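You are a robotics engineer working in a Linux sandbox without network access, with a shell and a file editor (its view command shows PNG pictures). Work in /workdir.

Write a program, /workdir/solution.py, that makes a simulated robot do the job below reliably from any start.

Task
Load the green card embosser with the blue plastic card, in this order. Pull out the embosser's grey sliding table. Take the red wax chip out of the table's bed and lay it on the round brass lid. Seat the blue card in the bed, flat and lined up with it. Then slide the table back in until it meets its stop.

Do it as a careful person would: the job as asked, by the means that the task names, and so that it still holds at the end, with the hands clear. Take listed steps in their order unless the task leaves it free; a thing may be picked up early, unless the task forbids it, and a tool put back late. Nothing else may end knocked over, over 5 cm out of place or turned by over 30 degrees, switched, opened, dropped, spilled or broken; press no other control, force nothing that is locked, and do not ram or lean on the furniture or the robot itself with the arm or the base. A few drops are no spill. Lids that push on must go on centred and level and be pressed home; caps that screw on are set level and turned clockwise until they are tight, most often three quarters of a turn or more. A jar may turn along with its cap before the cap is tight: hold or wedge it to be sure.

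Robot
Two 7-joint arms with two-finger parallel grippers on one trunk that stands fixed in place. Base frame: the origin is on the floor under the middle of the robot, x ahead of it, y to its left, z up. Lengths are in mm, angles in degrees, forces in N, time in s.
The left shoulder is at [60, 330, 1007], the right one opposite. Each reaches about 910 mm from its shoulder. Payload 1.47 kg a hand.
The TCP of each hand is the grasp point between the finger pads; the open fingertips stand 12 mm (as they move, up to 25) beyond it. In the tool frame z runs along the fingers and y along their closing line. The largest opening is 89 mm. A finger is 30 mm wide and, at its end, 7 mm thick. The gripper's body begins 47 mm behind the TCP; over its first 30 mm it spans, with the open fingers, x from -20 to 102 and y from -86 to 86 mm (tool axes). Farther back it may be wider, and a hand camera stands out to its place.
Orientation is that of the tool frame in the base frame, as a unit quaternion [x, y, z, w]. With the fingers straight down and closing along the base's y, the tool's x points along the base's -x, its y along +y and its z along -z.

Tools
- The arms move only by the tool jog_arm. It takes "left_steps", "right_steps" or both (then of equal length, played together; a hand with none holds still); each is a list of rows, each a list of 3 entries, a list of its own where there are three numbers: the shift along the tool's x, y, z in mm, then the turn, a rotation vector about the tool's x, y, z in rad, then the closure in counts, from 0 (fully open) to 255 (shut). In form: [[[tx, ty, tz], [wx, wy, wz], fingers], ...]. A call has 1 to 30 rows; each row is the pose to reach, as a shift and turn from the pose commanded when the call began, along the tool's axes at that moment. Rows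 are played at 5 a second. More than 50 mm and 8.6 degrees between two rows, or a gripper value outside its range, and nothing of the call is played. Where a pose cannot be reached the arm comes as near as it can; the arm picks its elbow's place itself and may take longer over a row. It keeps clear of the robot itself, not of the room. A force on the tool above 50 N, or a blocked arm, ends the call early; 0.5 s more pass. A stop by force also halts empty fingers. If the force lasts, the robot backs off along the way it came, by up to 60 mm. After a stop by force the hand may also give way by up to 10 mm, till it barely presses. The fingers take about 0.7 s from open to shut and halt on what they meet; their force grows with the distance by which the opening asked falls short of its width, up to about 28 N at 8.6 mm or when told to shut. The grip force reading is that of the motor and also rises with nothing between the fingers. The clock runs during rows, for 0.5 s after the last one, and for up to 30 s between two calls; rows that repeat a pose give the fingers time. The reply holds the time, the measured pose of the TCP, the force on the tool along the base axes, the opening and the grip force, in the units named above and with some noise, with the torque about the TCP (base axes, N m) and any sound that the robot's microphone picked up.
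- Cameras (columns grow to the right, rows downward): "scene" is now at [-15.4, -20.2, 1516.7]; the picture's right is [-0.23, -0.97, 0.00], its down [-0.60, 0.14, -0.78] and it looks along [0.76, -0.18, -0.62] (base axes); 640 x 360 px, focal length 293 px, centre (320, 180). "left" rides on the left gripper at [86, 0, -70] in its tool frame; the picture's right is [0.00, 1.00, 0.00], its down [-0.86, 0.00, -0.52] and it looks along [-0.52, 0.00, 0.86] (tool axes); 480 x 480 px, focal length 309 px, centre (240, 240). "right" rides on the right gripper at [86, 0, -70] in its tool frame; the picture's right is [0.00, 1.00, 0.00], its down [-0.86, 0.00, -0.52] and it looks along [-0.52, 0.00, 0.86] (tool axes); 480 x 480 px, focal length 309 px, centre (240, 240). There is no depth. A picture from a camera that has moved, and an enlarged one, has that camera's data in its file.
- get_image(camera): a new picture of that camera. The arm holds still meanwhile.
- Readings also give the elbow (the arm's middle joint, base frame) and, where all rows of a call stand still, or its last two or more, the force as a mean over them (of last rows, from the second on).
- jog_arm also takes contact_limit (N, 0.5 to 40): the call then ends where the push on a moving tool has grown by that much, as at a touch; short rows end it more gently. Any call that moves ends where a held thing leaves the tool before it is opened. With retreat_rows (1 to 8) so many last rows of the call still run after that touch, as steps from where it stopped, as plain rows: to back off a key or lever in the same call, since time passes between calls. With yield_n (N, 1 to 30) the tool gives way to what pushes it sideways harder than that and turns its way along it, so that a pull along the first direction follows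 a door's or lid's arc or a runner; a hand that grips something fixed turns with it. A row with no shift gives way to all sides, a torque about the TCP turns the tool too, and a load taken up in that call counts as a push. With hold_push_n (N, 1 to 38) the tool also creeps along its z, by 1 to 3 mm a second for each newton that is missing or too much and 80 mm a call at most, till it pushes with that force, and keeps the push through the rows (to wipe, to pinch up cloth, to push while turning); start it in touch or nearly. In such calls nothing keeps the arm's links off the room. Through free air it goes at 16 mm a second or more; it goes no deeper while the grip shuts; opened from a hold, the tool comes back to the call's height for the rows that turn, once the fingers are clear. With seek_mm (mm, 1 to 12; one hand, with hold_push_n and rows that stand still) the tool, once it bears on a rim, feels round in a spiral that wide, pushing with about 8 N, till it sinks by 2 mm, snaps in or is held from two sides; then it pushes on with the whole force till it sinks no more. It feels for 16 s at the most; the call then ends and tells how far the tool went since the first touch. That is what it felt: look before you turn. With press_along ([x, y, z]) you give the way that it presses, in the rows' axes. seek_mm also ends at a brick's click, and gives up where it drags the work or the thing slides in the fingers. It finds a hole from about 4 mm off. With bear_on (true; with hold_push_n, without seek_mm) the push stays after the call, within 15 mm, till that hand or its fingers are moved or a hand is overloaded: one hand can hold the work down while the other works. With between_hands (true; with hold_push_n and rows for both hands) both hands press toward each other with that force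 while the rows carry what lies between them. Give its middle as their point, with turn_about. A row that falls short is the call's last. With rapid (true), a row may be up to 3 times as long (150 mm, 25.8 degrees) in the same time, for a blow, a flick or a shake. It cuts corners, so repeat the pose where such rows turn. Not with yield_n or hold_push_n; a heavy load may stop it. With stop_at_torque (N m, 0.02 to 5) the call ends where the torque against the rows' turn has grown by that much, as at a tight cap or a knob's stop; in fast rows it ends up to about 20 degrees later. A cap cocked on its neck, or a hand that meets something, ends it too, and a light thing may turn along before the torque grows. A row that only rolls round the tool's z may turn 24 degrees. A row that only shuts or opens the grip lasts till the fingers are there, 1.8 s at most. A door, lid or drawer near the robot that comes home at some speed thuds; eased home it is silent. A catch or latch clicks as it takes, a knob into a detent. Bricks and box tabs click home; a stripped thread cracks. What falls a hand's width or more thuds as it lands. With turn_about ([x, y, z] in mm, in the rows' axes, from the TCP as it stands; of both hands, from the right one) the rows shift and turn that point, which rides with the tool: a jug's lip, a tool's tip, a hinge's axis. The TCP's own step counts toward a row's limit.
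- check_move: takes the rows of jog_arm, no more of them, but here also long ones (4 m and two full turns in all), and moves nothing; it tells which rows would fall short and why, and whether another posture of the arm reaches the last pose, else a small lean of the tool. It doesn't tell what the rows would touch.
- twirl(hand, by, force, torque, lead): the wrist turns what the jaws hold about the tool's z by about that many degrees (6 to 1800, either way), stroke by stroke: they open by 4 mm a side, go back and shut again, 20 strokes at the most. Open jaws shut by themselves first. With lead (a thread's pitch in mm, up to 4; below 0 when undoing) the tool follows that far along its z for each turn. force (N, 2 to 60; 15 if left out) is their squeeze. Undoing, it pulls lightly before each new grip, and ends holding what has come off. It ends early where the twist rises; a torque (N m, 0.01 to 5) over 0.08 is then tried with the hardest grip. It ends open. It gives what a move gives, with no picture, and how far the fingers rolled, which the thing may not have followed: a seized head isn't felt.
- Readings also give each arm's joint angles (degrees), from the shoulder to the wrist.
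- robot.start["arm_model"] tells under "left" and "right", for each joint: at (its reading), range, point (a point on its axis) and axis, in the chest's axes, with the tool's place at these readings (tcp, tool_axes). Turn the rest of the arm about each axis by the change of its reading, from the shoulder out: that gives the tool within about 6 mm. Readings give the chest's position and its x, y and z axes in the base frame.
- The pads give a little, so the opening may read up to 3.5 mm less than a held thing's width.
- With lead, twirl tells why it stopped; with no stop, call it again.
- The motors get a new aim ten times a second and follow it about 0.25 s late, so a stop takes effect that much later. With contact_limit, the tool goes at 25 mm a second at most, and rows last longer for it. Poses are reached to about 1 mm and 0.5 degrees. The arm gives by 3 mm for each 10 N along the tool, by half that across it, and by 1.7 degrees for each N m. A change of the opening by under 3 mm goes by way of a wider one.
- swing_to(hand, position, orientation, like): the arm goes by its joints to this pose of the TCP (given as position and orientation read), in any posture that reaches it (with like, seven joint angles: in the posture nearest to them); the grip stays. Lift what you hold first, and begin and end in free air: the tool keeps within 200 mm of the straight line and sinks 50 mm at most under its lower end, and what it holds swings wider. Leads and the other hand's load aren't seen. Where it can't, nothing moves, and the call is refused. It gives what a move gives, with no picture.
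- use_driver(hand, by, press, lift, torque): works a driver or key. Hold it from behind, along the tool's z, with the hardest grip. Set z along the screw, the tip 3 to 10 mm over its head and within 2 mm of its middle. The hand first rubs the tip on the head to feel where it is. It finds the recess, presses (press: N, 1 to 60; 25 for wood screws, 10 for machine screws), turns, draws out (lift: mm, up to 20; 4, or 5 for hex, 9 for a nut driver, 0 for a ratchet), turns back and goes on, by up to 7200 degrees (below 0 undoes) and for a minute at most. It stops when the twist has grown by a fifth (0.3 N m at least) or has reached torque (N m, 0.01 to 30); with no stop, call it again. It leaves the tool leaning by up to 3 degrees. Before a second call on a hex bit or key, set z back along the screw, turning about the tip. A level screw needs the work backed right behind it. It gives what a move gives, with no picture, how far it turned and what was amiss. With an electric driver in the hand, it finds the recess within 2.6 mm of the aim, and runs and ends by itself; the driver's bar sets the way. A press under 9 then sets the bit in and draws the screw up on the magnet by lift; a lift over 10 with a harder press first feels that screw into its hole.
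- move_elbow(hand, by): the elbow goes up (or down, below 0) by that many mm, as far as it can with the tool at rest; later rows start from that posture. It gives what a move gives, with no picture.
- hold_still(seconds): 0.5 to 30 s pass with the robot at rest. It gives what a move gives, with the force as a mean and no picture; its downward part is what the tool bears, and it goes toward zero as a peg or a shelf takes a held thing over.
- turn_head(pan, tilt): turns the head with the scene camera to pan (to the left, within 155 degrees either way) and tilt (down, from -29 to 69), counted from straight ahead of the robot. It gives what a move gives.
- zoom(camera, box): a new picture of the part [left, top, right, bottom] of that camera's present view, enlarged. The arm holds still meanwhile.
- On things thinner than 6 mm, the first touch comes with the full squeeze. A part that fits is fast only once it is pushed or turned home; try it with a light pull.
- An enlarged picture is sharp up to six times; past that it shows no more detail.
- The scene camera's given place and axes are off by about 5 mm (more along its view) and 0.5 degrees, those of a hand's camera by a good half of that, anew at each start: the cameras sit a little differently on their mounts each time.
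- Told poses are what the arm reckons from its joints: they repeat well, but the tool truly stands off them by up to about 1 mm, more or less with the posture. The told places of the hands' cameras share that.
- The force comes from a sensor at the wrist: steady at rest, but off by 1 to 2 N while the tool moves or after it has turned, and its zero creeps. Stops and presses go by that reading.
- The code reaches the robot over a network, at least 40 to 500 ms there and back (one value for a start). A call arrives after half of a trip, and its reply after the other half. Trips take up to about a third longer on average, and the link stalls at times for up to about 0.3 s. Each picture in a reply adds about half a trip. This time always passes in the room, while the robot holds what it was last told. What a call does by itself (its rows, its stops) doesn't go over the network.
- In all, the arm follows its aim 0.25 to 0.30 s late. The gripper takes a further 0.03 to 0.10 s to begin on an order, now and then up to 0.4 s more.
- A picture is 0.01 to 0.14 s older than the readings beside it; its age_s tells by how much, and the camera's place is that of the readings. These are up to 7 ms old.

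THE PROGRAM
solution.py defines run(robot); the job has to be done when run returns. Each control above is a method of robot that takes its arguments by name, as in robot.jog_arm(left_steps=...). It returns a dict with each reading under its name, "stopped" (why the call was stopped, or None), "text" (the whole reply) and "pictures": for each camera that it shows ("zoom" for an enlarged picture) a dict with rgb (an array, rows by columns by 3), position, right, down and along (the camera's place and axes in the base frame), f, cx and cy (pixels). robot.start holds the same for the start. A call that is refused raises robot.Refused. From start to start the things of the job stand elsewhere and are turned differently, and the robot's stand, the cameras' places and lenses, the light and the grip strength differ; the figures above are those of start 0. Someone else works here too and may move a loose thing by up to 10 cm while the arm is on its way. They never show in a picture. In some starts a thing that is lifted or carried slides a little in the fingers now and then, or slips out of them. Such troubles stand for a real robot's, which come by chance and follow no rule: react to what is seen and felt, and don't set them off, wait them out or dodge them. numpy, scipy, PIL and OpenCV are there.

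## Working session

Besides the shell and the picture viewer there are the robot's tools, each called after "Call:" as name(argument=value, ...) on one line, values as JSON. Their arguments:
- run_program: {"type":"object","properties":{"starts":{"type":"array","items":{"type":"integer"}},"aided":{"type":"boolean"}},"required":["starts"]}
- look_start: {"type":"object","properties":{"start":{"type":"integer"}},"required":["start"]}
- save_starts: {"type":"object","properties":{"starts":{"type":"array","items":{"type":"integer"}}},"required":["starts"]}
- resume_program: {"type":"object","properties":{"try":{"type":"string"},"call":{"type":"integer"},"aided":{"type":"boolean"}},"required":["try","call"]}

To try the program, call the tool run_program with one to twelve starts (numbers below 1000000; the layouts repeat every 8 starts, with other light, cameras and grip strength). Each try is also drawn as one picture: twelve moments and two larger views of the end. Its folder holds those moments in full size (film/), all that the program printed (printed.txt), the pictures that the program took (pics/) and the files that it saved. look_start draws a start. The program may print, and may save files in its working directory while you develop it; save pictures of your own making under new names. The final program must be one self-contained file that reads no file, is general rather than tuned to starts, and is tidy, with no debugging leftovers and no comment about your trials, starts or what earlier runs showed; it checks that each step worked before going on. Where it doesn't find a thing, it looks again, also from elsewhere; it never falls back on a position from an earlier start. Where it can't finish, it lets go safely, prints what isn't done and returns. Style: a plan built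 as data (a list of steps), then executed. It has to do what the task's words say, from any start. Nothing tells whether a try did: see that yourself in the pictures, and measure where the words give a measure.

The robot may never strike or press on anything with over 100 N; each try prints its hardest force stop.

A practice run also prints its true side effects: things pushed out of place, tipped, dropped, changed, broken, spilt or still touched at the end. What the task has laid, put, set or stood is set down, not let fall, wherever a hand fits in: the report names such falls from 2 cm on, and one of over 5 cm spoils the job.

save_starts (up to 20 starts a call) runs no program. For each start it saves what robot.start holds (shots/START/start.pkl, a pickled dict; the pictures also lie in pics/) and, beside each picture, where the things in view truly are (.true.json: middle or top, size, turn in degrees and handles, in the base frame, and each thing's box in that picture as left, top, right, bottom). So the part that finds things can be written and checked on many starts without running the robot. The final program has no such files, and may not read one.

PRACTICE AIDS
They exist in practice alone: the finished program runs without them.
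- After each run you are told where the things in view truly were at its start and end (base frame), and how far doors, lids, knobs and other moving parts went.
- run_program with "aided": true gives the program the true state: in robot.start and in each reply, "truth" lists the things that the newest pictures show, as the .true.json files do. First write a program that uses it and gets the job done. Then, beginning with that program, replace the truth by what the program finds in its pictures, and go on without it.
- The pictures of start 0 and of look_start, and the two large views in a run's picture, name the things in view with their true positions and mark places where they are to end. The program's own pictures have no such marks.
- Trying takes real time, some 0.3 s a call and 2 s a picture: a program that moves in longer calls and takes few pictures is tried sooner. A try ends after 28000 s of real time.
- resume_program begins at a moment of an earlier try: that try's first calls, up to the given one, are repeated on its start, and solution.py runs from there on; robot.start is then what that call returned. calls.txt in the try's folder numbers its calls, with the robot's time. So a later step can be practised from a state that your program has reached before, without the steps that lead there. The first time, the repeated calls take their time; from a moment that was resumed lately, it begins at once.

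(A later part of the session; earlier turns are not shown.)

Call:
run_program(starts=[1008,2017,3026,4035,5044,6053,7062,8071,90080,100090,210099,320109])

```text
start 1008: the program ran to its end; ended at 229 s after 88 calls; force stops 0; side effects: none; picture: runs/026_start1008/film.png
truly, at the start (base frame, mm): card embosser table middle [815.0, 170.0, 917.0], slid to 0.0 (shut 0.0, open 95.0); dye chip middle [820.0, 170.0, 930.0], turned 0.0 degrees; brass lid middle [660.0, 20.0, 905.0], turned 0.0 degrees; prepaid gift card middle [710.0, -80.0, 924.0], turned 0.0 degrees; card embosser bed top [820.0, 170.0, 924.0], turned -90.0 degrees; cork stopper middle [710.0, -80.0, 912.0], turned 0.0 degrees
truly, at the end (base frame, mm): card embosser table middle [815.0, 170.0, 917.0], slid to 0.0 (shut 0.0, open 95.0); dye chip middle [660.0, 20.0, 917.0], turned 0.0 degrees; brass lid middle [660.0, 20.0, 905.0], turned 0.0 degrees; prepaid gift card middle [819.0, 171.0, 924.0], turned -90.0 degrees; card embosser bed top [820.0, 170.0, 924.0], turned -90.0 degrees; blank gift card middle [670.0, 410.0, 900.0], turned -86.0 degrees; jar labeller crank middle [736.0, -428.0, 978.0], turned to 0.0 degrees (shut 0.0, open 360.0); jar labeller chuck middle [770.0, -300.0, 957.0], turned to 0.0 degrees (shut 0.0, open 360.0); blank gift card middle [760.0, 410.0, 900.0], turned -86.0 degrees
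truly, parts that move: card embosser table slides from 0 (shut) to 95 (open) mm: 0 at the start, 0 to 95 on the way, 0 at the end; jar labeller crank turns from 0 (shut) to 360 (open) degrees: 0 at the start, 0 to 0 on the way, 0 at the end; jar labeller chuck turns from 0 (shut) to 360 (open) degrees: 0 at the start, 0 to 0 on the way, 0 at the end; card embosser ram slides from 0 (shut) to 35 (open) mm: 0 at the start, 0 to 0 on the way, 0 at the end; card embosser lever turns from 0 (shut) to 60 (open) degrees: -0 at the start, -0 to -0 on the way, -0 at the end; card cupboard drawer slides from 0 (shut) to 234 (open) mm: 0 at the start, 0 to 0 on the way, 0 at the end; foil press power switch turns from -22 (shut) to 22 (open) degrees: -22 at the start, -22 to -22 on the way, -22 at the end; jar labeller wheel turns from 0 (shut) to 360 (open) degrees: -0 at the start, -0 to -0 on the way, -0 at the end
Done: the chip lies on the lid, the card is seated and the table is at its stop.

start 2017: the program ran to its end; ended at 197 s after 85 calls; force stops 0; side effects: none; picture: runs/026_start2017/film.png
truly, at the start (base frame, mm): card embosser table middle [765.0, 120.0, 917.0], slid to 0.0 (shut 0.0, open 95.0); dye chip middle [770.0, 120.0, 930.0], turned 0.0 degrees; brass lid middle [610.0, -30.0, 905.0], turned 0.0 degrees; prepaid gift card middle [660.0, -130.0, 924.0], turned 0.0 degrees; card embosser bed top [770.0, 120.0, 924.0], turned -90.0 degrees; blank gift card middle [620.0, 360.0, 900.0], turned -86.0 degrees; card embosser lever middle [769.0, 78.0, 1154.0], turned to -0.0 degrees (shut 0.0, open 60.0); card embosser ram middle [770.0, 120.0, 1003.0], slid to 0.0 (shut 0.0, open 35.0)
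truly, at the end (base frame, mm): card embosser table middle [765.0, 120.0, 917.0], slid to 0.0 (shut 0.0, open 95.0); dye chip middle [611.0, -29.0, 917.0], turned 0.0 degrees; brass lid middle [610.0, -30.0, 905.0], turned 0.0 degrees; prepaid gift card middle [768.0, 120.0, 924.0], turned -90.0 degrees; card embosser bed top [770.0, 120.0, 924.0], turned -90.0 degrees; blank gift card middle [620.0, 360.0, 900.0], turned -86.0 degrees; jar labeller crank middle [686.0, -478.0, 978.0], turned to 0.0 degrees (shut 0.0, open 360.0); jar labeller chuck middle [720.0, -350.0, 957.0], turned to 0.0 degrees (shut 0.0, open 360.0); blank gift card middle [710.0, 360.0, 900.0], turned -86.0 degrees; foil press power switch middle [716.0, 508.0, 936.0], turned to -22.0 degrees (shut -22.0, open 22.0); foil press lever middle [749.0, 598.0, 1154.0], turned to -0.0 degrees (shut 0.0, open 60.0); jar labeller wheel middle [795.0, -350.0, 1000.0], turned to -0.0 degrees (shut 0.0, open 360.0); cork stopper middle [660.0, -130.0, 912.0], turned 0.0 degrees
truly, parts that move: card embosser table slides from 0 (shut) to 95 (open) mm: 0 at the start, 0 to 95 on the way, 0 at the end; card embosser lever turns from 0 (shut) to 60 (open) degrees: -0 at the start, -0 to -0 on the way, -0 at the end; card embosser ram slides from 0 (shut) to 35 (open) mm: 0 at the start, 0 to 0 on the way, 0 at the end; foil press power switch turns from -22 (shut) to 22 (open) degrees: -22 at the start, -22 to -22 on the way, -22 at the end; foil press lever turns from 0 (shut) to 60 (open) degrees: -0 at the start, -0 to -0 on the way, -0 at the end; jar labeller crank turns from 0 (shut) to 360 (open) degrees: 0 at the start, 0 to 0 on the way, 0 at the end; jar labeller chuck turns from 0 (shut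) to 360 (open) degrees: 0 at the start, 0 to 0 on the way, 0 at the end; jar labeller wheel turns from 0 (shut) to 360 (open) degrees: -0 at the start, -0 to -0 on the way, -0 at the end
Done: the chip lies on the lid, the card is seated and the table is at its stop.

start 3026: the program ran to its end; ended at 249 s after 97 calls; force stops 0; side effects: none; picture: runs/026_start3026/film.png
truly, at the start (base frame, mm): card embosser table middle [865.0, 20.0, 917.0], slid to 0.0 (shut 0.0, open 95.0); dye chip middle [870.0, 20.0, 930.0], turned 0.0 degrees; brass lid middle [710.0, -130.0, 905.0], turned 0.0 degrees; prepaid gift card middle [760.0, -230.0, 924.0], turned 0.0 degrees; card embosser bed top [870.0, 20.0, 924.0], turned -90.0 degrees; foil press lever middle [849.0, 498.0, 1154.0], turned to -0.0 degrees (shut 0.0, open 60.0); foil press ram middle [855.0, 540.0, 997.0], slid to 0.0 (shut 0.0, open 35.0); foil press table middle [845.0, 540.0, 917.0], slid to 0.0 (shut 0.0, open 95.0)
truly, at the end (base frame, mm): card embosser table middle [865.0, 20.0, 917.0], slid to 0.0 (shut 0.0, open 95.0); dye chip middle [710.0, -129.0, 917.0], turned -1.0 degrees; brass lid middle [710.0, -130.0, 905.0], turned 0.0 degrees; prepaid gift card middle [872.0, 21.0, 924.0], turned 90.0 degrees; card embosser bed top [870.0, 20.0, 924.0], turned -90.0 degrees; blank gift card middle [720.0, 260.0, 900.0], turned -86.0 degrees
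truly, parts that move: card embosser table slides from 0 (shut) to 95 (open) mm: 0 at the start, 0 to 95 on the way, 0 at the end; foil press lever turns from 0 (shut) to 60 (open) degrees: -0 at the start, -0 to -0 on the way, -0 at the end; foil press ram slides from 0 (shut) to 35 (open) mm: 0 at the start, 0 to 0 on the way, 0 at the end; foil press table slides from 0 (shut) to 95 (open) mm: 0 at the start, 0 to 0 on the way, 0 at the end; card embosser ram slides from 0 (shut) to 35 (open) mm: 0 at the start, 0 to 0 on the way, 0 at the end; card embosser lever turns from 0 (shut) to 60 (open) degrees: -0 at the start, -0 to -0 on the way, -0 at the end; card cupboard drawer slides from 0 (shut) to 234 (open) mm: 0 at the start, 0 to 0 on the way, 0 at the end; foil press power switch turns from -22 (shut) to 22 (open) degrees: -22 at the start, -22 to -22 on the way, -22 at the end
Done: the chip lies on the lid, the card is seated and the table is at its stop.

start 4035: the program ran to its end; ended at 203 s after 91 calls; force stops 0; side effects: none; picture: runs/026_start4035/film.png
truly, at the start (base frame, mm): card embosser table middle [865.0, 20.0, 917.0], slid to 0.0 (shut 0.0, open 95.0); dye chip middle [870.0, 20.0, 930.0], turned 0.0 degrees; brass lid middle [710.0, -130.0, 905.0], turned 0.0 degrees; prepaid gift card middle [760.0, -230.0, 924.0], turned 0.0 degrees; card embosser bed top [870.0, 20.0, 924.0], turned -90.0 degrees
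truly, at the end (base frame, mm): card embosser table middle [865.0, 20.0, 917.0], slid to 0.1 (shut 0.0, open 95.0); dye chip middle [710.0, -129.0, 917.0], turned -2.0 degrees; brass lid middle [710.0, -130.0, 905.0], turned 0.0 degrees; prepaid gift card middle [871.0, 20.0, 924.0], turned 90.0 degrees; card embosser bed top [870.0, 20.0, 924.0], turned -90.0 degrees; blank gift card middle [720.0, 260.0, 900.0], turned -86.0 degrees
truly, parts that move: card embosser table slides from 0 (shut) to 95 (open) mm: 0 at the start, 0 to 95 on the way, 0.1 at the end; card embosser ram slides from 0 (shut) to 35 (open) mm: 0 at the start, 0 to 0 on the way, 0 at the end; card embosser lever turns from 0 (shut) to 60 (open) degrees: -0 at the start, -0 to -0 on the way, -0 at the end; card cupboard drawer slides from 0 (shut) to 234 (open) mm: 0 at the start, 0 to 0 on the way, 0 at the end; foil press power switch turns from -22 (shut) to 22 (open) degrees: -22 at the start, -22 to -22 on the way, -22 at the end; jar labeller chuck turns from 0 (shut) to 360 (open) degrees: 0 at the start, 0 to 0 on the way, 0 at the end; jar labeller wheel turns from 0 (shut) to 360 (open) degrees: -0 at the start, -0 to -0 on the way, -0 at the end; jar labeller roller slides from 0 (shut) to 30 (open) mm: 0 at the start, 0 to 0 on the way, 0 at the end
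Done: the chip lies on the lid, the card is seated and the table is at its stop.

start 5044: the program ran to its end; ended at 276 s after 113 calls; force stops 0; side effects: none; picture: runs/026_start5044/film.png
truly, at the start (base frame, mm): card embosser table middle [765.0, 120.0, 917.0], slid to 0.0 (shut 0.0, open 95.0); dye chip middle [770.0, 120.0, 930.0], turned 0.0 degrees; brass lid middle [610.0, -30.0, 905.0], turned 0.0 degrees; prepaid gift card middle [660.0, -130.0, 924.0], turned 0.0 degrees; card embosser bed top [770.0, 120.0, 924.0], turned -90.0 degrees; blank gift card middle [620.0, 360.0, 900.0], turned -86.0 degrees; card embosser lever middle [769.0, 78.0, 1154.0], turned to -0.0 degrees (shut 0.0, open 60.0); card embosser ram middle [770.0, 120.0, 1003.0], slid to 0.0 (shut 0.0, open 35.0)
truly, at the end (base frame, mm): card embosser table middle [765.0, 120.0, 917.0], slid to 0.0 (shut 0.0, open 95.0); dye chip middle [611.0, -28.0, 917.0], turned 4.0 degrees; brass lid middle [610.0, -30.0, 905.0], turned 0.0 degrees; prepaid gift card middle [770.0, 120.0, 924.0], turned -90.0 degrees; card embosser bed top [770.0, 120.0, 924.0], turned -90.0 degrees; blank gift card middle [620.0, 360.0, 900.0], turned -86.0 degrees; jar labeller crank middle [686.0, -478.0, 978.0], turned to 0.0 degrees (shut 0.0, open 360.0); jar labeller chuck middle [720.0, -350.0, 957.0], turned to 0.0 degrees (shut 0.0, open 360.0); blank gift card middle [710.0, 360.0, 900.0], turned -86.0 degrees; foil press power switch middle [716.0, 508.0, 936.0], turned to -22.0 degrees (shut -22.0, open 22.0); foil press lever middle [749.0, 598.0, 1154.0], turned to -0.0 degrees (shut 0.0, open 60.0); jar labeller wheel middle [795.0, -350.0, 1000.0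], turned to -0.0 degrees (shut 0.0, open 360.0); cork stopper middle [660.0, -130.0, 912.0], turned 0.0 degrees
truly, parts that move: card embosser table slides from 0 (shut) to 95 (open) mm: 0 at the start, 0 to 95 on the way, 0 at the end; card embosser lever turns from 0 (shut) to 60 (open) degrees: -0 at the start, -0 to -0 on the way, -0 at the end; card embosser ram slides from 0 (shut) to 35 (open) mm: 0 at the start, 0 to 0 on the way, 0 at the end; foil press power switch turns from -22 (shut) to 22 (open) degrees: -22 at the start, -22 to -22 on the way, -22 at the end; foil press lever turns from 0 (shut) to 60 (open) degrees: -0 at the start, -0 to -0 on the way, -0 at the end; jar labeller crank turns from 0 (shut) to 360 (open) degrees: 0 at the start, 0 to 0 on the way, 0 at the end; jar labeller chuck turns from 0 (shut) to 360 (open) degrees: 0 at the start, 0 to 0 on the way, 0 at the end; jar labeller wheel turns from 0 (shut) to 360 (open) degrees: -0 at the start, -0 to -0 on the way, -0 at the end
lay the chip on the lid: the chip is no longer between the fingers
Done: the chip lies on the lid, the card is seated and the table is at its stop.

start 6053: the program ran to its end; ended at 206 s after 84 calls; force stops 0; side effects: none; picture: runs/026_start6053/film.png
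truly, at the start (base frame, mm): card embosser table middle [765.0, 120.0, 917.0], slid to 0.0 (shut 0.0, open 95.0); dye chip middle [770.0, 120.0, 930.0], turned 0.0 degrees; brass lid middle [610.0, -30.0, 905.0], turned 0.0 degrees; prepaid gift card middle [660.0, -130.0, 924.0], turned 0.0 degrees; card embosser bed top [770.0, 120.0, 924.0], turned -90.0 degrees; cork stopper middle [660.0, -130.0, 912.0], turned 0.0 degrees; blank gift card middle [620.0, 360.0, 900.0], turned -86.0 degrees; card embosser lever middle [769.0, 78.0, 1154.0], turned to -0.0 degrees (shut 0.0, open 60.0)
truly, at the end (base frame, mm): card embosser table middle [765.0, 120.0, 917.0], slid to -0.0 (shut 0.0, open 95.0); dye chip middle [610.0, -28.0, 917.0], turned 0.0 degrees; brass lid middle [610.0, -30.0, 905.0], turned 0.0 degrees; prepaid gift card middle [771.0, 121.0, 924.0], turned -90.0 degrees; card embosser bed top [770.0, 120.0, 924.0], turned -90.0 degrees; blank gift card middle [620.0, 360.0, 900.0], turned -86.0 degrees; jar labeller crank middle [686.0, -478.0, 978.0], turned to 0.0 degrees (shut 0.0, open 360.0); jar labeller chuck middle [720.0, -350.0, 957.0], turned to 0.0 degrees (shut 0.0, open 360.0); blank gift card middle [710.0, 360.0, 900.0], turned -86.0 degrees; foil press power switch middle [716.0, 508.0, 936.0], turned to -22.0 degrees (shut -22.0, open 22.0); foil press lever middle [749.0, 598.0, 1154.0], turned to -0.0 degrees (shut 0.0, open 60.0); jar labeller wheel middle [795.0, -350.0, 1000.0], turned to -0.0 degrees (shut 0.0, open 360.0); cork stopper middle [660.0, -130.0, 912.0], turned 0.0 degrees
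truly, parts that move: card embosser table slides from 0 (shut) to 95 (open) mm: 0 at the start, 0 to 95 on the way, -0 at the end; card embosser lever turns from 0 (shut) to 60 (open) degrees: -0 at the start, -0 to -0 on the way, -0 at the end; foil press lever turns from 0 (shut) to 60 (open) degrees: -0 at the start, -0 to -0 on the way, -0 at the end; jar labeller crank turns from 0 (shut) to 360 (open) degrees: 0 at the start, 0 to 0 on the way, 0 at the end; jar labeller chuck turns from 0 (shut) to 360 (open) degrees: 0 at the start, 0 to 0 on the way, 0 at the end; jar labeller wheel turns from 0 (shut) to 360 (open) degrees: -0 at the start, -0 to -0 on the way, -0 at the end; foil press power switch turns from -22 (shut) to 22 (open) degrees: -22 at the start, -22 to -22 on the way, -22 at the end; card embosser ram slides from 0 (shut) to 35 (open) mm: 0 at the start, 0 to 0 on the way, 0 at the end
Done: the chip lies on the lid, the card is seated and the table is at its stop.

start 7062: the program ran to its end; ended at 229 s after 102 calls; force stops 0; side effects: none; picture: runs/026_start7062/film.png
truly, at the start (base frame, mm): card embosser table middle [765.0, 120.0, 917.0], slid to 0.0 (shut 0.0, open 95.0); dye chip middle [770.0, 120.0, 930.0], turned 0.0 degrees; brass lid middle [610.0, -30.0, 905.0], turned 0.0 degrees; prepaid gift card middle [660.0, -130.0, 924.0], turned 0.0 degrees; card embosser bed top [770.0, 120.0, 924.0], turned -90.0 degrees; cork stopper middle [660.0, -130.0, 912.0], turned 0.0 degrees; card embosser lever middle [769.0, 78.0, 1154.0], turned to -0.0 degrees (shut 0.0, open 60.0); jar labeller chuck middle [720.0, -350.0, 957.0], turned to 0.0 degrees (shut 0.0, open 360.0)
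truly, at the end (base frame, mm): card embosser table middle [765.0, 120.0, 917.0], slid to 0.0 (shut 0.0, open 95.0); dye chip middle [611.0, -29.0, 917.0], turned 0.0 degrees; brass lid middle [610.0, -30.0, 905.0], turned 0.0 degrees; prepaid gift card middle [769.0, 120.0, 924.0], turned -90.0 degrees; card embosser bed top [770.0, 120.0, 924.0], turned -90.0 degrees; blank gift card middle [620.0, 360.0, 900.0], turned -86.0 degrees; jar labeller crank middle [686.0, -478.0, 978.0], turned to 0.0 degrees (shut 0.0, open 360.0); jar labeller chuck middle [720.0, -350.0, 957.0], turned to 0.0 degrees (shut 0.0, open 360.0); blank gift card middle [710.0, 360.0, 900.0], turned -86.0 degrees; foil press power switch middle [716.0, 508.0, 936.0], turned to -22.0 degrees (shut -22.0, open 22.0); foil press lever middle [749.0, 598.0, 1154.0], turned to -0.0 degrees (shut 0.0, open 60.0); jar labeller wheel middle [795.0, -350.0, 1000.0], turned to -0.0 degrees (shut 0.0, open 360.0); cork stopper middle [660.0, -130.0, 912.0], turned 0.0 degrees
truly, parts that move: card embosser table slides from 0 (shut) to 95 (open) mm: 0 at the start, 0 to 95 on the way, 0 at the end; card embosser lever turns from 0 (shut) to 60 (open) degrees: -0 at the start, -0 to -0 on the way, -0 at the end; jar labeller chuck turns from 0 (shut) to 360 (open) degrees: 0 at the start, 0 to 0 on the way, 0 at the end; foil press lever turns from 0 (shut) to 60 (open) degrees: -0 at the start, -0 to -0 on the way, -0 at the end; jar labeller crank turns from 0 (shut) to 360 (open) degrees: 0 at the start, 0 to 0 on the way, 0 at the end; jar labeller wheel turns from 0 (shut) to 360 (open) degrees: -0 at the start, -0 to -0 on the way, -0 at the end; foil press power switch turns from -22 (shut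) to 22 (open) degrees: -22 at the start, -22 to -22 on the way, -22 at the end; card embosser ram slides from 0 (shut) to 35 (open) mm: 0 at the start, 0 to 0 on the way, 0 at the end
seat the card in the bed: the card is no longer between the fingers
Done: the chip lies on the lid, the card is seated and the table is at its stop.

start 8071: the program ran to its end; ended at 210 s after 83 calls; force stops 0; side effects: none; picture: runs/026_start8071/film.png
truly, at the start (base frame, mm): card embosser table middle [765.0, 120.0, 917.0], slid to 0.0 (shut 0.0, open 95.0); dye chip middle [770.0, 120.0, 930.0], turned 0.0 degrees; brass lid middle [610.0, -30.0, 905.0], turned 0.0 degrees; prepaid gift card middle [660.0, -130.0, 924.0], turned 0.0 degrees; card embosser bed top [770.0, 120.0, 924.0], turned -90.0 degrees; cork stopper middle [660.0, -130.0, 912.0], turned 0.0 degrees; card embosser lever middle [769.0, 78.0, 1154.0], turned to -0.0 degrees (shut 0.0, open 60.0); blank gift card middle [620.0, 360.0, 900.0], turned -86.0 degrees
truly, at the end (base frame, mm): card embosser table middle [765.0, 120.0, 917.0], slid to 0.0 (shut 0.0, open 95.0); dye chip middle [611.0, -29.0, 917.0], turned 0.0 degrees; brass lid middle [610.0, -30.0, 905.0], turned 0.0 degrees; prepaid gift card middle [770.0, 120.0, 924.0], turned -91.0 degrees; card embosser bed top [770.0, 120.0, 924.0], turned -90.0 degrees; blank gift card middle [620.0, 360.0, 900.0], turned -86.0 degrees; jar labeller crank middle [686.0, -478.0, 978.0], turned to 0.0 degrees (shut 0.0, open 360.0); jar labeller chuck middle [720.0, -350.0, 957.0], turned to 0.0 degrees (shut 0.0, open 360.0); blank gift card middle [710.0, 360.0, 900.0], turned -86.0 degrees; foil press power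 switch middle [716.0, 508.0, 936.0], turned to -22.0 degrees (shut -22.0, open 22.0); foil press lever middle [749.0, 598.0, 1154.0], turned to -0.0 degrees (shut 0.0, open 60.0); jar labeller wheel middle [795.0, -350.0, 1000.0], turned to -0.0 degrees (shut 0.0, open 360.0); cork stopper middle [660.0, -130.0, 912.0], turned 0.0 degrees
truly, parts that move: card embosser table slides from 0 (shut) to 95 (open) mm: 0 at the start, 0 to 95 on the way, 0 at the end; card embosser lever turns from 0 (shut) to 60 (open) degrees: -0 at the start, -0 to -0 on the way, -0 at the end; foil press lever turns from 0 (shut) to 60 (open) degrees: -0 at the start, -0 to -0 on the way, -0 at the end; jar labeller crank turns from 0 (shut) to 360 (open) degrees: 0 at the start, 0 to 0 on the way, 0 at the end; jar labeller chuck turns from 0 (shut) to 360 (open) degrees: 0 at the start, 0 to 0 on the way, 0 at the end; jar labeller wheel turns from 0 (shut) to 360 (open) degrees: -0 at the start, -0 to -0 on the way, -0 at the end; foil press power switch turns from -22 (shut) to 22 (open) degrees: -22 at the start, -22 to -22 on the way, -22 at the end; card embosser ram slides from 0 (shut) to 35 (open) mm: 0 at the start, 0 to 0 on the way, 0 at the end
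Done: the chip lies on the lid, the card is seated and the table is at its stop.

start 90080: the program ran to its end; ended at 199 s after 83 calls; force stops 0; side effects: none; picture: runs/026_start90080/film.png
truly, at the start (base frame, mm): card embosser table middle [815.0, 170.0, 917.0], slid to 0.0 (shut 0.0, open 95.0); dye chip middle [820.0, 170.0, 930.0], turned 0.0 degrees; brass lid middle [660.0, 20.0, 905.0], turned 0.0 degrees; prepaid gift card middle [710.0, -80.0, 924.0], turned 0.0 degrees; card embosser bed top [820.0, 170.0, 924.0], turned -90.0 degrees
truly, at the end (base frame, mm): card embosser table middle [815.0, 170.0, 917.0], slid to 0.1 (shut 0.0, open 95.0); dye chip middle [665.0, 31.0, 917.0], turned 1.0 degrees; brass lid middle [660.0, 20.0, 905.0], turned 0.0 degrees; prepaid gift card middle [820.0, 170.0, 924.0], turned -90.0 degrees; card embosser bed top [820.0, 170.0, 924.0], turned -90.0 degrees; blank gift card middle [670.0, 410.0, 900.0], turned -86.0 degrees; jar labeller crank middle [736.0, -428.0, 978.0], turned to 0.0 degrees (shut 0.0, open 360.0); jar labeller chuck middle [770.0, -300.0, 957.0], turned to 0.0 degrees (shut 0.0, open 360.0); blank gift card middle [760.0, 410.0, 900.0], turned -86.0 degrees
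truly, parts that move: card embosser table slides from 0 (shut) to 95 (open) mm: 0 at the start, 0 to 95 on the way, 0.1 at the end; jar labeller crank turns from 0 (shut) to 360 (open) degrees: 0 at the start, 0 to 0 on the way, 0 at the end; jar labeller chuck turns from 0 (shut) to 360 (open) degrees: 0 at the start, 0 to 0 on the way, 0 at the end; card embosser ram slides from 0 (shut) to 35 (open) mm: 0 at the start, 0 to 0 on the way, 0 at the end; card embosser lever turns from 0 (shut) to 60 (open) degrees: -0 at the start, -0 to -0 on the way, -0 at the end; card cupboard drawer slides from 0 (shut) to 234 (open) mm: 0 at the start, 0 to 0 on the way, 0 at the end; foil press power switch turns from -22 (shut) to 22 (open) degrees: -22 at the start, -22 to -22 on the way, -22 at the end; jar labeller wheel turns from 0 (shut) to 360 (open) degrees: -0 at the start, -0 to -0 on the way, -0 at the end
lay the chip on the lid: the chip is no longer between the fingers
Done: the chip lies on the lid, the card is seated and the table is at its stop.

start 100090: the program ran to its end; ended at 211 s after 91 calls; force stops 0; side effects: none; picture: runs/026_start100090/film.png
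truly, at the start (base frame, mm): card embosser table middle [865.0, 20.0, 917.0], slid to 0.0 (shut 0.0, open 95.0); dye chip middle [870.0, 20.0, 930.0], turned 0.0 degrees; brass lid middle [710.0, -130.0, 905.0], turned 0.0 degrees; prepaid gift card middle [760.0, -230.0, 924.0], turned 0.0 degrees; card embosser bed top [870.0, 20.0, 924.0], turned -90.0 degrees; blank gift card middle [720.0, 260.0, 900.0], turned -86.0 degrees
truly, at the end (base frame, mm): card embosser table middle [865.0, 20.0, 917.0], slid to -0.0 (shut 0.0, open 95.0); dye chip middle [710.0, -129.0, 917.0], turned 1.0 degrees; brass lid middle [710.0, -130.0, 905.0], turned 0.0 degrees; prepaid gift card middle [872.0, 19.0, 924.0], turned 90.0 degrees; card embosser bed top [870.0, 20.0, 924.0], turned -90.0 degrees; blank gift card middle [720.0, 260.0, 900.0], turned -86.0 degrees
truly, parts that move: card embosser table slides from 0 (shut) to 95 (open) mm: 0 at the start, 0 to 95 on the way, -0 at the end; card embosser ram slides from 0 (shut) to 35 (open) mm: 0 at the start, 0 to 0 on the way, 0 at the end; card embosser lever turns from 0 (shut) to 60 (open) degrees: -0 at the start, -0 to -0 on the way, -0 at the end; card cupboard drawer slides from 0 (shut) to 234 (open) mm: 0 at the start, 0 to 0 on the way, 0 at the end; foil press power switch turns from -22 (shut) to 22 (open) degrees: -22 at the start, -22 to -22 on the way, -22 at the end; jar labeller chuck turns from 0 (shut) to 360 (open) degrees: 0 at the start, 0 to 0 on the way, 0 at the end; jar labeller wheel turns from 0 (shut) to 360 (open) degrees: -0 at the start, -0 to -0 on the way, -0 at the end; jar labeller roller slides from 0 (shut) to 30 (open) mm: 0 at the start, 0 to 0 on the way, 0 at the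 end
Done: the chip lies on the lid, the card is seated and the table is at its stop.

start 210099: the program ran to its end; ended at 211 s after 93 calls; force stops 0; side effects: none; picture: runs/026_start210099/film.png
truly, at the start (base frame, mm): card embosser table middle [865.0, 20.0, 917.0], slid to 0.0 (shut 0.0, open 95.0); dye chip middle [870.0, 20.0, 930.0], turned 0.0 degrees; brass lid middle [710.0, -130.0, 905.0], turned 0.0 degrees; prepaid gift card middle [760.0, -230.0, 924.0], turned 0.0 degrees; card embosser bed top [870.0, 20.0, 924.0], turned -90.0 degrees
truly, at the end (base frame, mm): card embosser table middle [865.0, 20.0, 917.0], slid to 0.0 (shut 0.0, open 95.0); dye chip middle [710.0, -130.0, 917.0], turned 0.0 degrees; brass lid middle [710.0, -130.0, 905.0], turned 0.0 degrees; prepaid gift card middle [871.0, 20.0, 924.0], turned 90.0 degrees; card embosser bed top [870.0, 20.0, 924.0], turned -90.0 degrees; blank gift card middle [720.0, 260.0, 900.0], turned -86.0 degrees
truly, parts that move: card embosser table slides from 0 (shut) to 95 (open) mm: 0 at the start, 0 to 95 on the way, 0 at the end; card embosser ram slides from 0 (shut) to 35 (open) mm: 0 at the start, 0 to 0 on the way, 0 at the end; card embosser lever turns from 0 (shut) to 60 (open) degrees: -0 at the start, -0 to -0 on the way, -0 at the end; card cupboard drawer slides from 0 (shut) to 234 (open) mm: 0 at the start, 0 to 0 on the way, 0 at the end; foil press power switch turns from -22 (shut) to 22 (open) degrees: -22 at the start, -22 to -22 on the way, -22 at the end; jar labeller chuck turns from 0 (shut) to 360 (open) degrees: 0 at the start, 0 to 0 on the way, 0 at the end; jar labeller wheel turns from 0 (shut) to 360 (open)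 degrees: -0 at the start, -0 to -0 on the way, -0 at the end; jar labeller roller slides from 0 (shut) to 30 (open) mm: 0 at the start, 0 to 0 on the way, 0 at the end
Done: the chip lies on the lid, the card is seated and the table is at its stop.

start 320109: the program ran to its end; ended at 202 s after 90 calls; force stops 0; side effects: none; picture: runs/026_start320109/film.png
truly, at the start (base frame, mm): card embosser table middle [765.0, 120.0, 917.0], slid to 0.0 (shut 0.0, open 95.0); dye chip middle [770.0, 120.0, 930.0], turned 0.0 degrees; brass lid middle [610.0, -30.0, 905.0], turned 0.0 degrees; prepaid gift card middle [660.0, -130.0, 924.0], turned 0.0 degrees; card embosser bed top [770.0, 120.0, 924.0], turned -90.0 degrees; cork stopper middle [660.0, -130.0, 912.0], turned 0.0 degrees; card embosser lever middle [769.0, 78.0, 1154.0], turned to -0.0 degrees (shut 0.0, open 60.0); blank gift card middle [620.0, 360.0, 900.0], turned -86.0 degrees
truly, at the end (base frame, mm): card embosser table middle [765.0, 120.0, 917.0], slid to 0.0 (shut 0.0, open 95.0); dye chip middle [609.0, -28.0, 917.0], turned 0.0 degrees; brass lid middle [610.0, -30.0, 905.0], turned 0.0 degrees; prepaid gift card middle [769.0, 121.0, 924.0], turned -90.0 degrees; card embosser bed top [770.0, 120.0, 924.0], turned -90.0 degrees; blank gift card middle [620.0, 360.0, 900.0], turned -86.0 degrees; jar labeller crank middle [686.0, -478.0, 978.0], turned to 0.0 degrees (shut 0.0, open 360.0); jar labeller chuck middle [720.0, -350.0, 957.0], turned to 0.0 degrees (shut 0.0, open 360.0); blank gift card middle [710.0, 360.0, 900.0], turned -86.0 degrees; foil press power switch middle [716.0, 508.0, 936.0], turned to -22.0 degrees (shut -22.0, open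 22.0); foil press lever middle [749.0, 598.0, 1154.0], turned to -0.0 degrees (shut 0.0, open 60.0); jar labeller wheel middle [795.0, -350.0, 1000.0], turned to -0.0 degrees (shut 0.0, open 360.0); cork stopper middle [660.0, -130.0, 912.0], turned 0.0 degrees
truly, parts that move: card embosser table slides from 0 (shut) to 95 (open) mm: 0 at the start, 0 to 95 on the way, 0 at the end; card embosser lever turns from 0 (shut) to 60 (open) degrees: -0 at the start, -0 to -0 on the way, -0 at the end; foil press power switch turns from -22 (shut) to 22 (open) degrees: -22 at the start, -22 to -22 on the way, -22 at the end; jar labeller crank turns from 0 (shut) to 360 (open) degrees: 0 at the start, 0 to 0 on the way, 0 at the end; jar labeller chuck turns from 0 (shut) to 360 (open) degrees: 0 at the start, 0 to 0 on the way, 0 at the end; jar labeller wheel turns from 0 (shut) to 360 (open) degrees: -0 at the start, -0 to -0 on the way, -0 at the end; foil press lever turns from 0 (shut) to 60 (open) degrees: -0 at the start, -0 to -0 on the way, -0 at the end; card embosser ram slides from 0 (shut) to 35 (open) mm: 0 at the start, 0 to 0 on the way, 0 at the end
Done: the chip lies on the lid, the card is seated and the table is at its stop.
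```

View /workdir/runs/026_start90080/film.png

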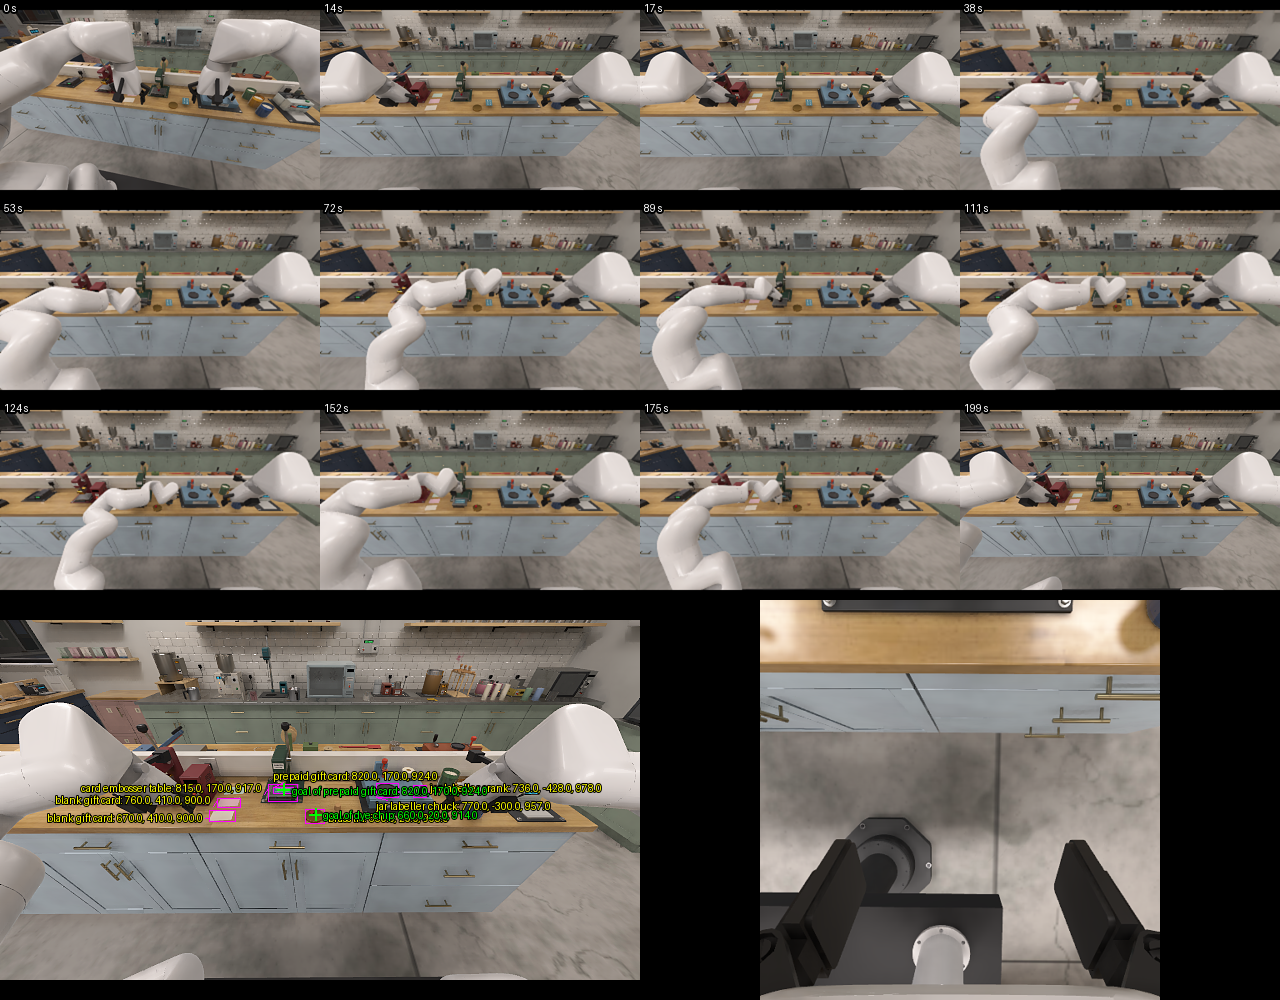

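View /workdir/runs/026_start7062/film.png

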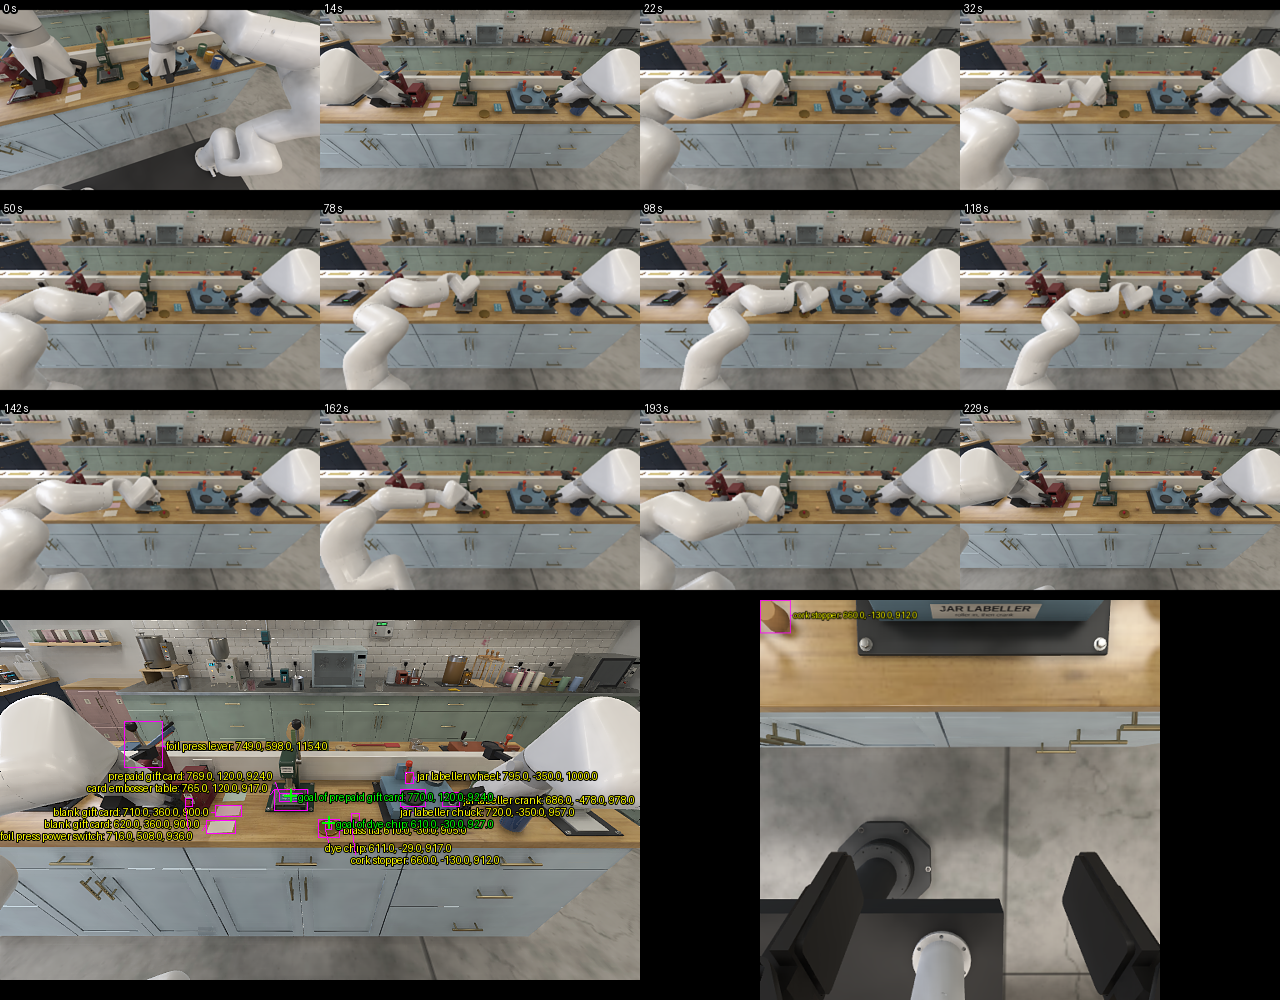

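```bash
cd /workdir; ls runs/026_start90080 runs/026_start90080/pics runs/026_start7062/pics runs/026_start5044/pics | grep -v json | tr '\n' ' '; echo; for s in 5044 7062 90080; do echo == $s; grep -n -i "left the tool\|hold_still" runs/026_start$s/calls.txt | cut -c1-260; done; sed -n 36,50p runs/026_start90080/calls.txt | cut -c1-220
```

```text
runs/026_start5044/pics: 000_left.png 000_right.png 000_scene.png 006_scene.png 007_scene.png 008_zoom.png 009_scene.png 010_zoom.png 015_left.png 019_left.png 039_left.png 044_left.png 049_left.png 064_left.png 077_left.png 082_left.png 089_left.png 099_left.png 104_left.png 109_left.png 113_left.png 123_left.png 140_left.png  runs/026_start7062/pics: 000_left.png 000_right.png 000_scene.png 006_scene.png 007_scene.png 008_zoom.png 009_scene.png 010_zoom.png 015_left.png 035_left.png 040_left.png 044_left.png 052_left.png 062_left.png 068_left.png 074_left.png 084_left.png 089_left.png 095_left.png 098_left.png 109_left.png 127_left.png  runs/026_start90080: calls.txt film film.png pics printed.txt solution.py  runs/026_start90080/pics: 000_left.png 000_right.png 000_scene.png 006_scene.png 007_scene.png 008_zoom.png 009_scene.png 010_zoom.png 015_left.png 018_left.png 039_left.png 043_left.png 047_left.png 061_left.png 066_left.png 072_left.png 076_left.png 087_left.png 104_left.png 
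== 5044
43:43 103.0 s hold_still
== 7062
58:58 136.1 s hold_still
== 90080
36 83.3 s get_image
37 84.7 s jog_arm
38 87.0 s jog_arm
39 88.8 s jog_arm
40 90.2 s jog_arm
41 97.5 s jog_arm
42 99.1 s jog_arm
43 100.2 s jog_arm
44 104.1 s jog_arm
45 105.5 s jog_arm
46 107.5 s jog_arm
47 107.8 s get_image
48 111.0 s jog_arm
49 117.1 s jog_arm
50 117.4 s get_image
```

```bash
cd /workdir && python - <<'E'
from PIL import Image, ImageDraw
rows={'5044':[49,64,77,82,89,140],'7062':[68,74,84,95,109,127],'90080':[43,47,61,66,87,104]}
S=300; im=Image.new('RGB',(6*S,3*S))
for r,(s,ns) in enumerate(rows.items()):
    for c,n in enumerate(ns):
        t=Image.open(f'runs/026_start{s}/pics/{n:03d}_left.png').convert('RGB').resize((S,S)); ImageDraw.Draw(t).text((4,4),f'{s} #{n}',fill=(255,255,0)); im.paste(t,(c*S,r*S))
im.save('m_slips026.png')
E
```

```text
(no output)
```

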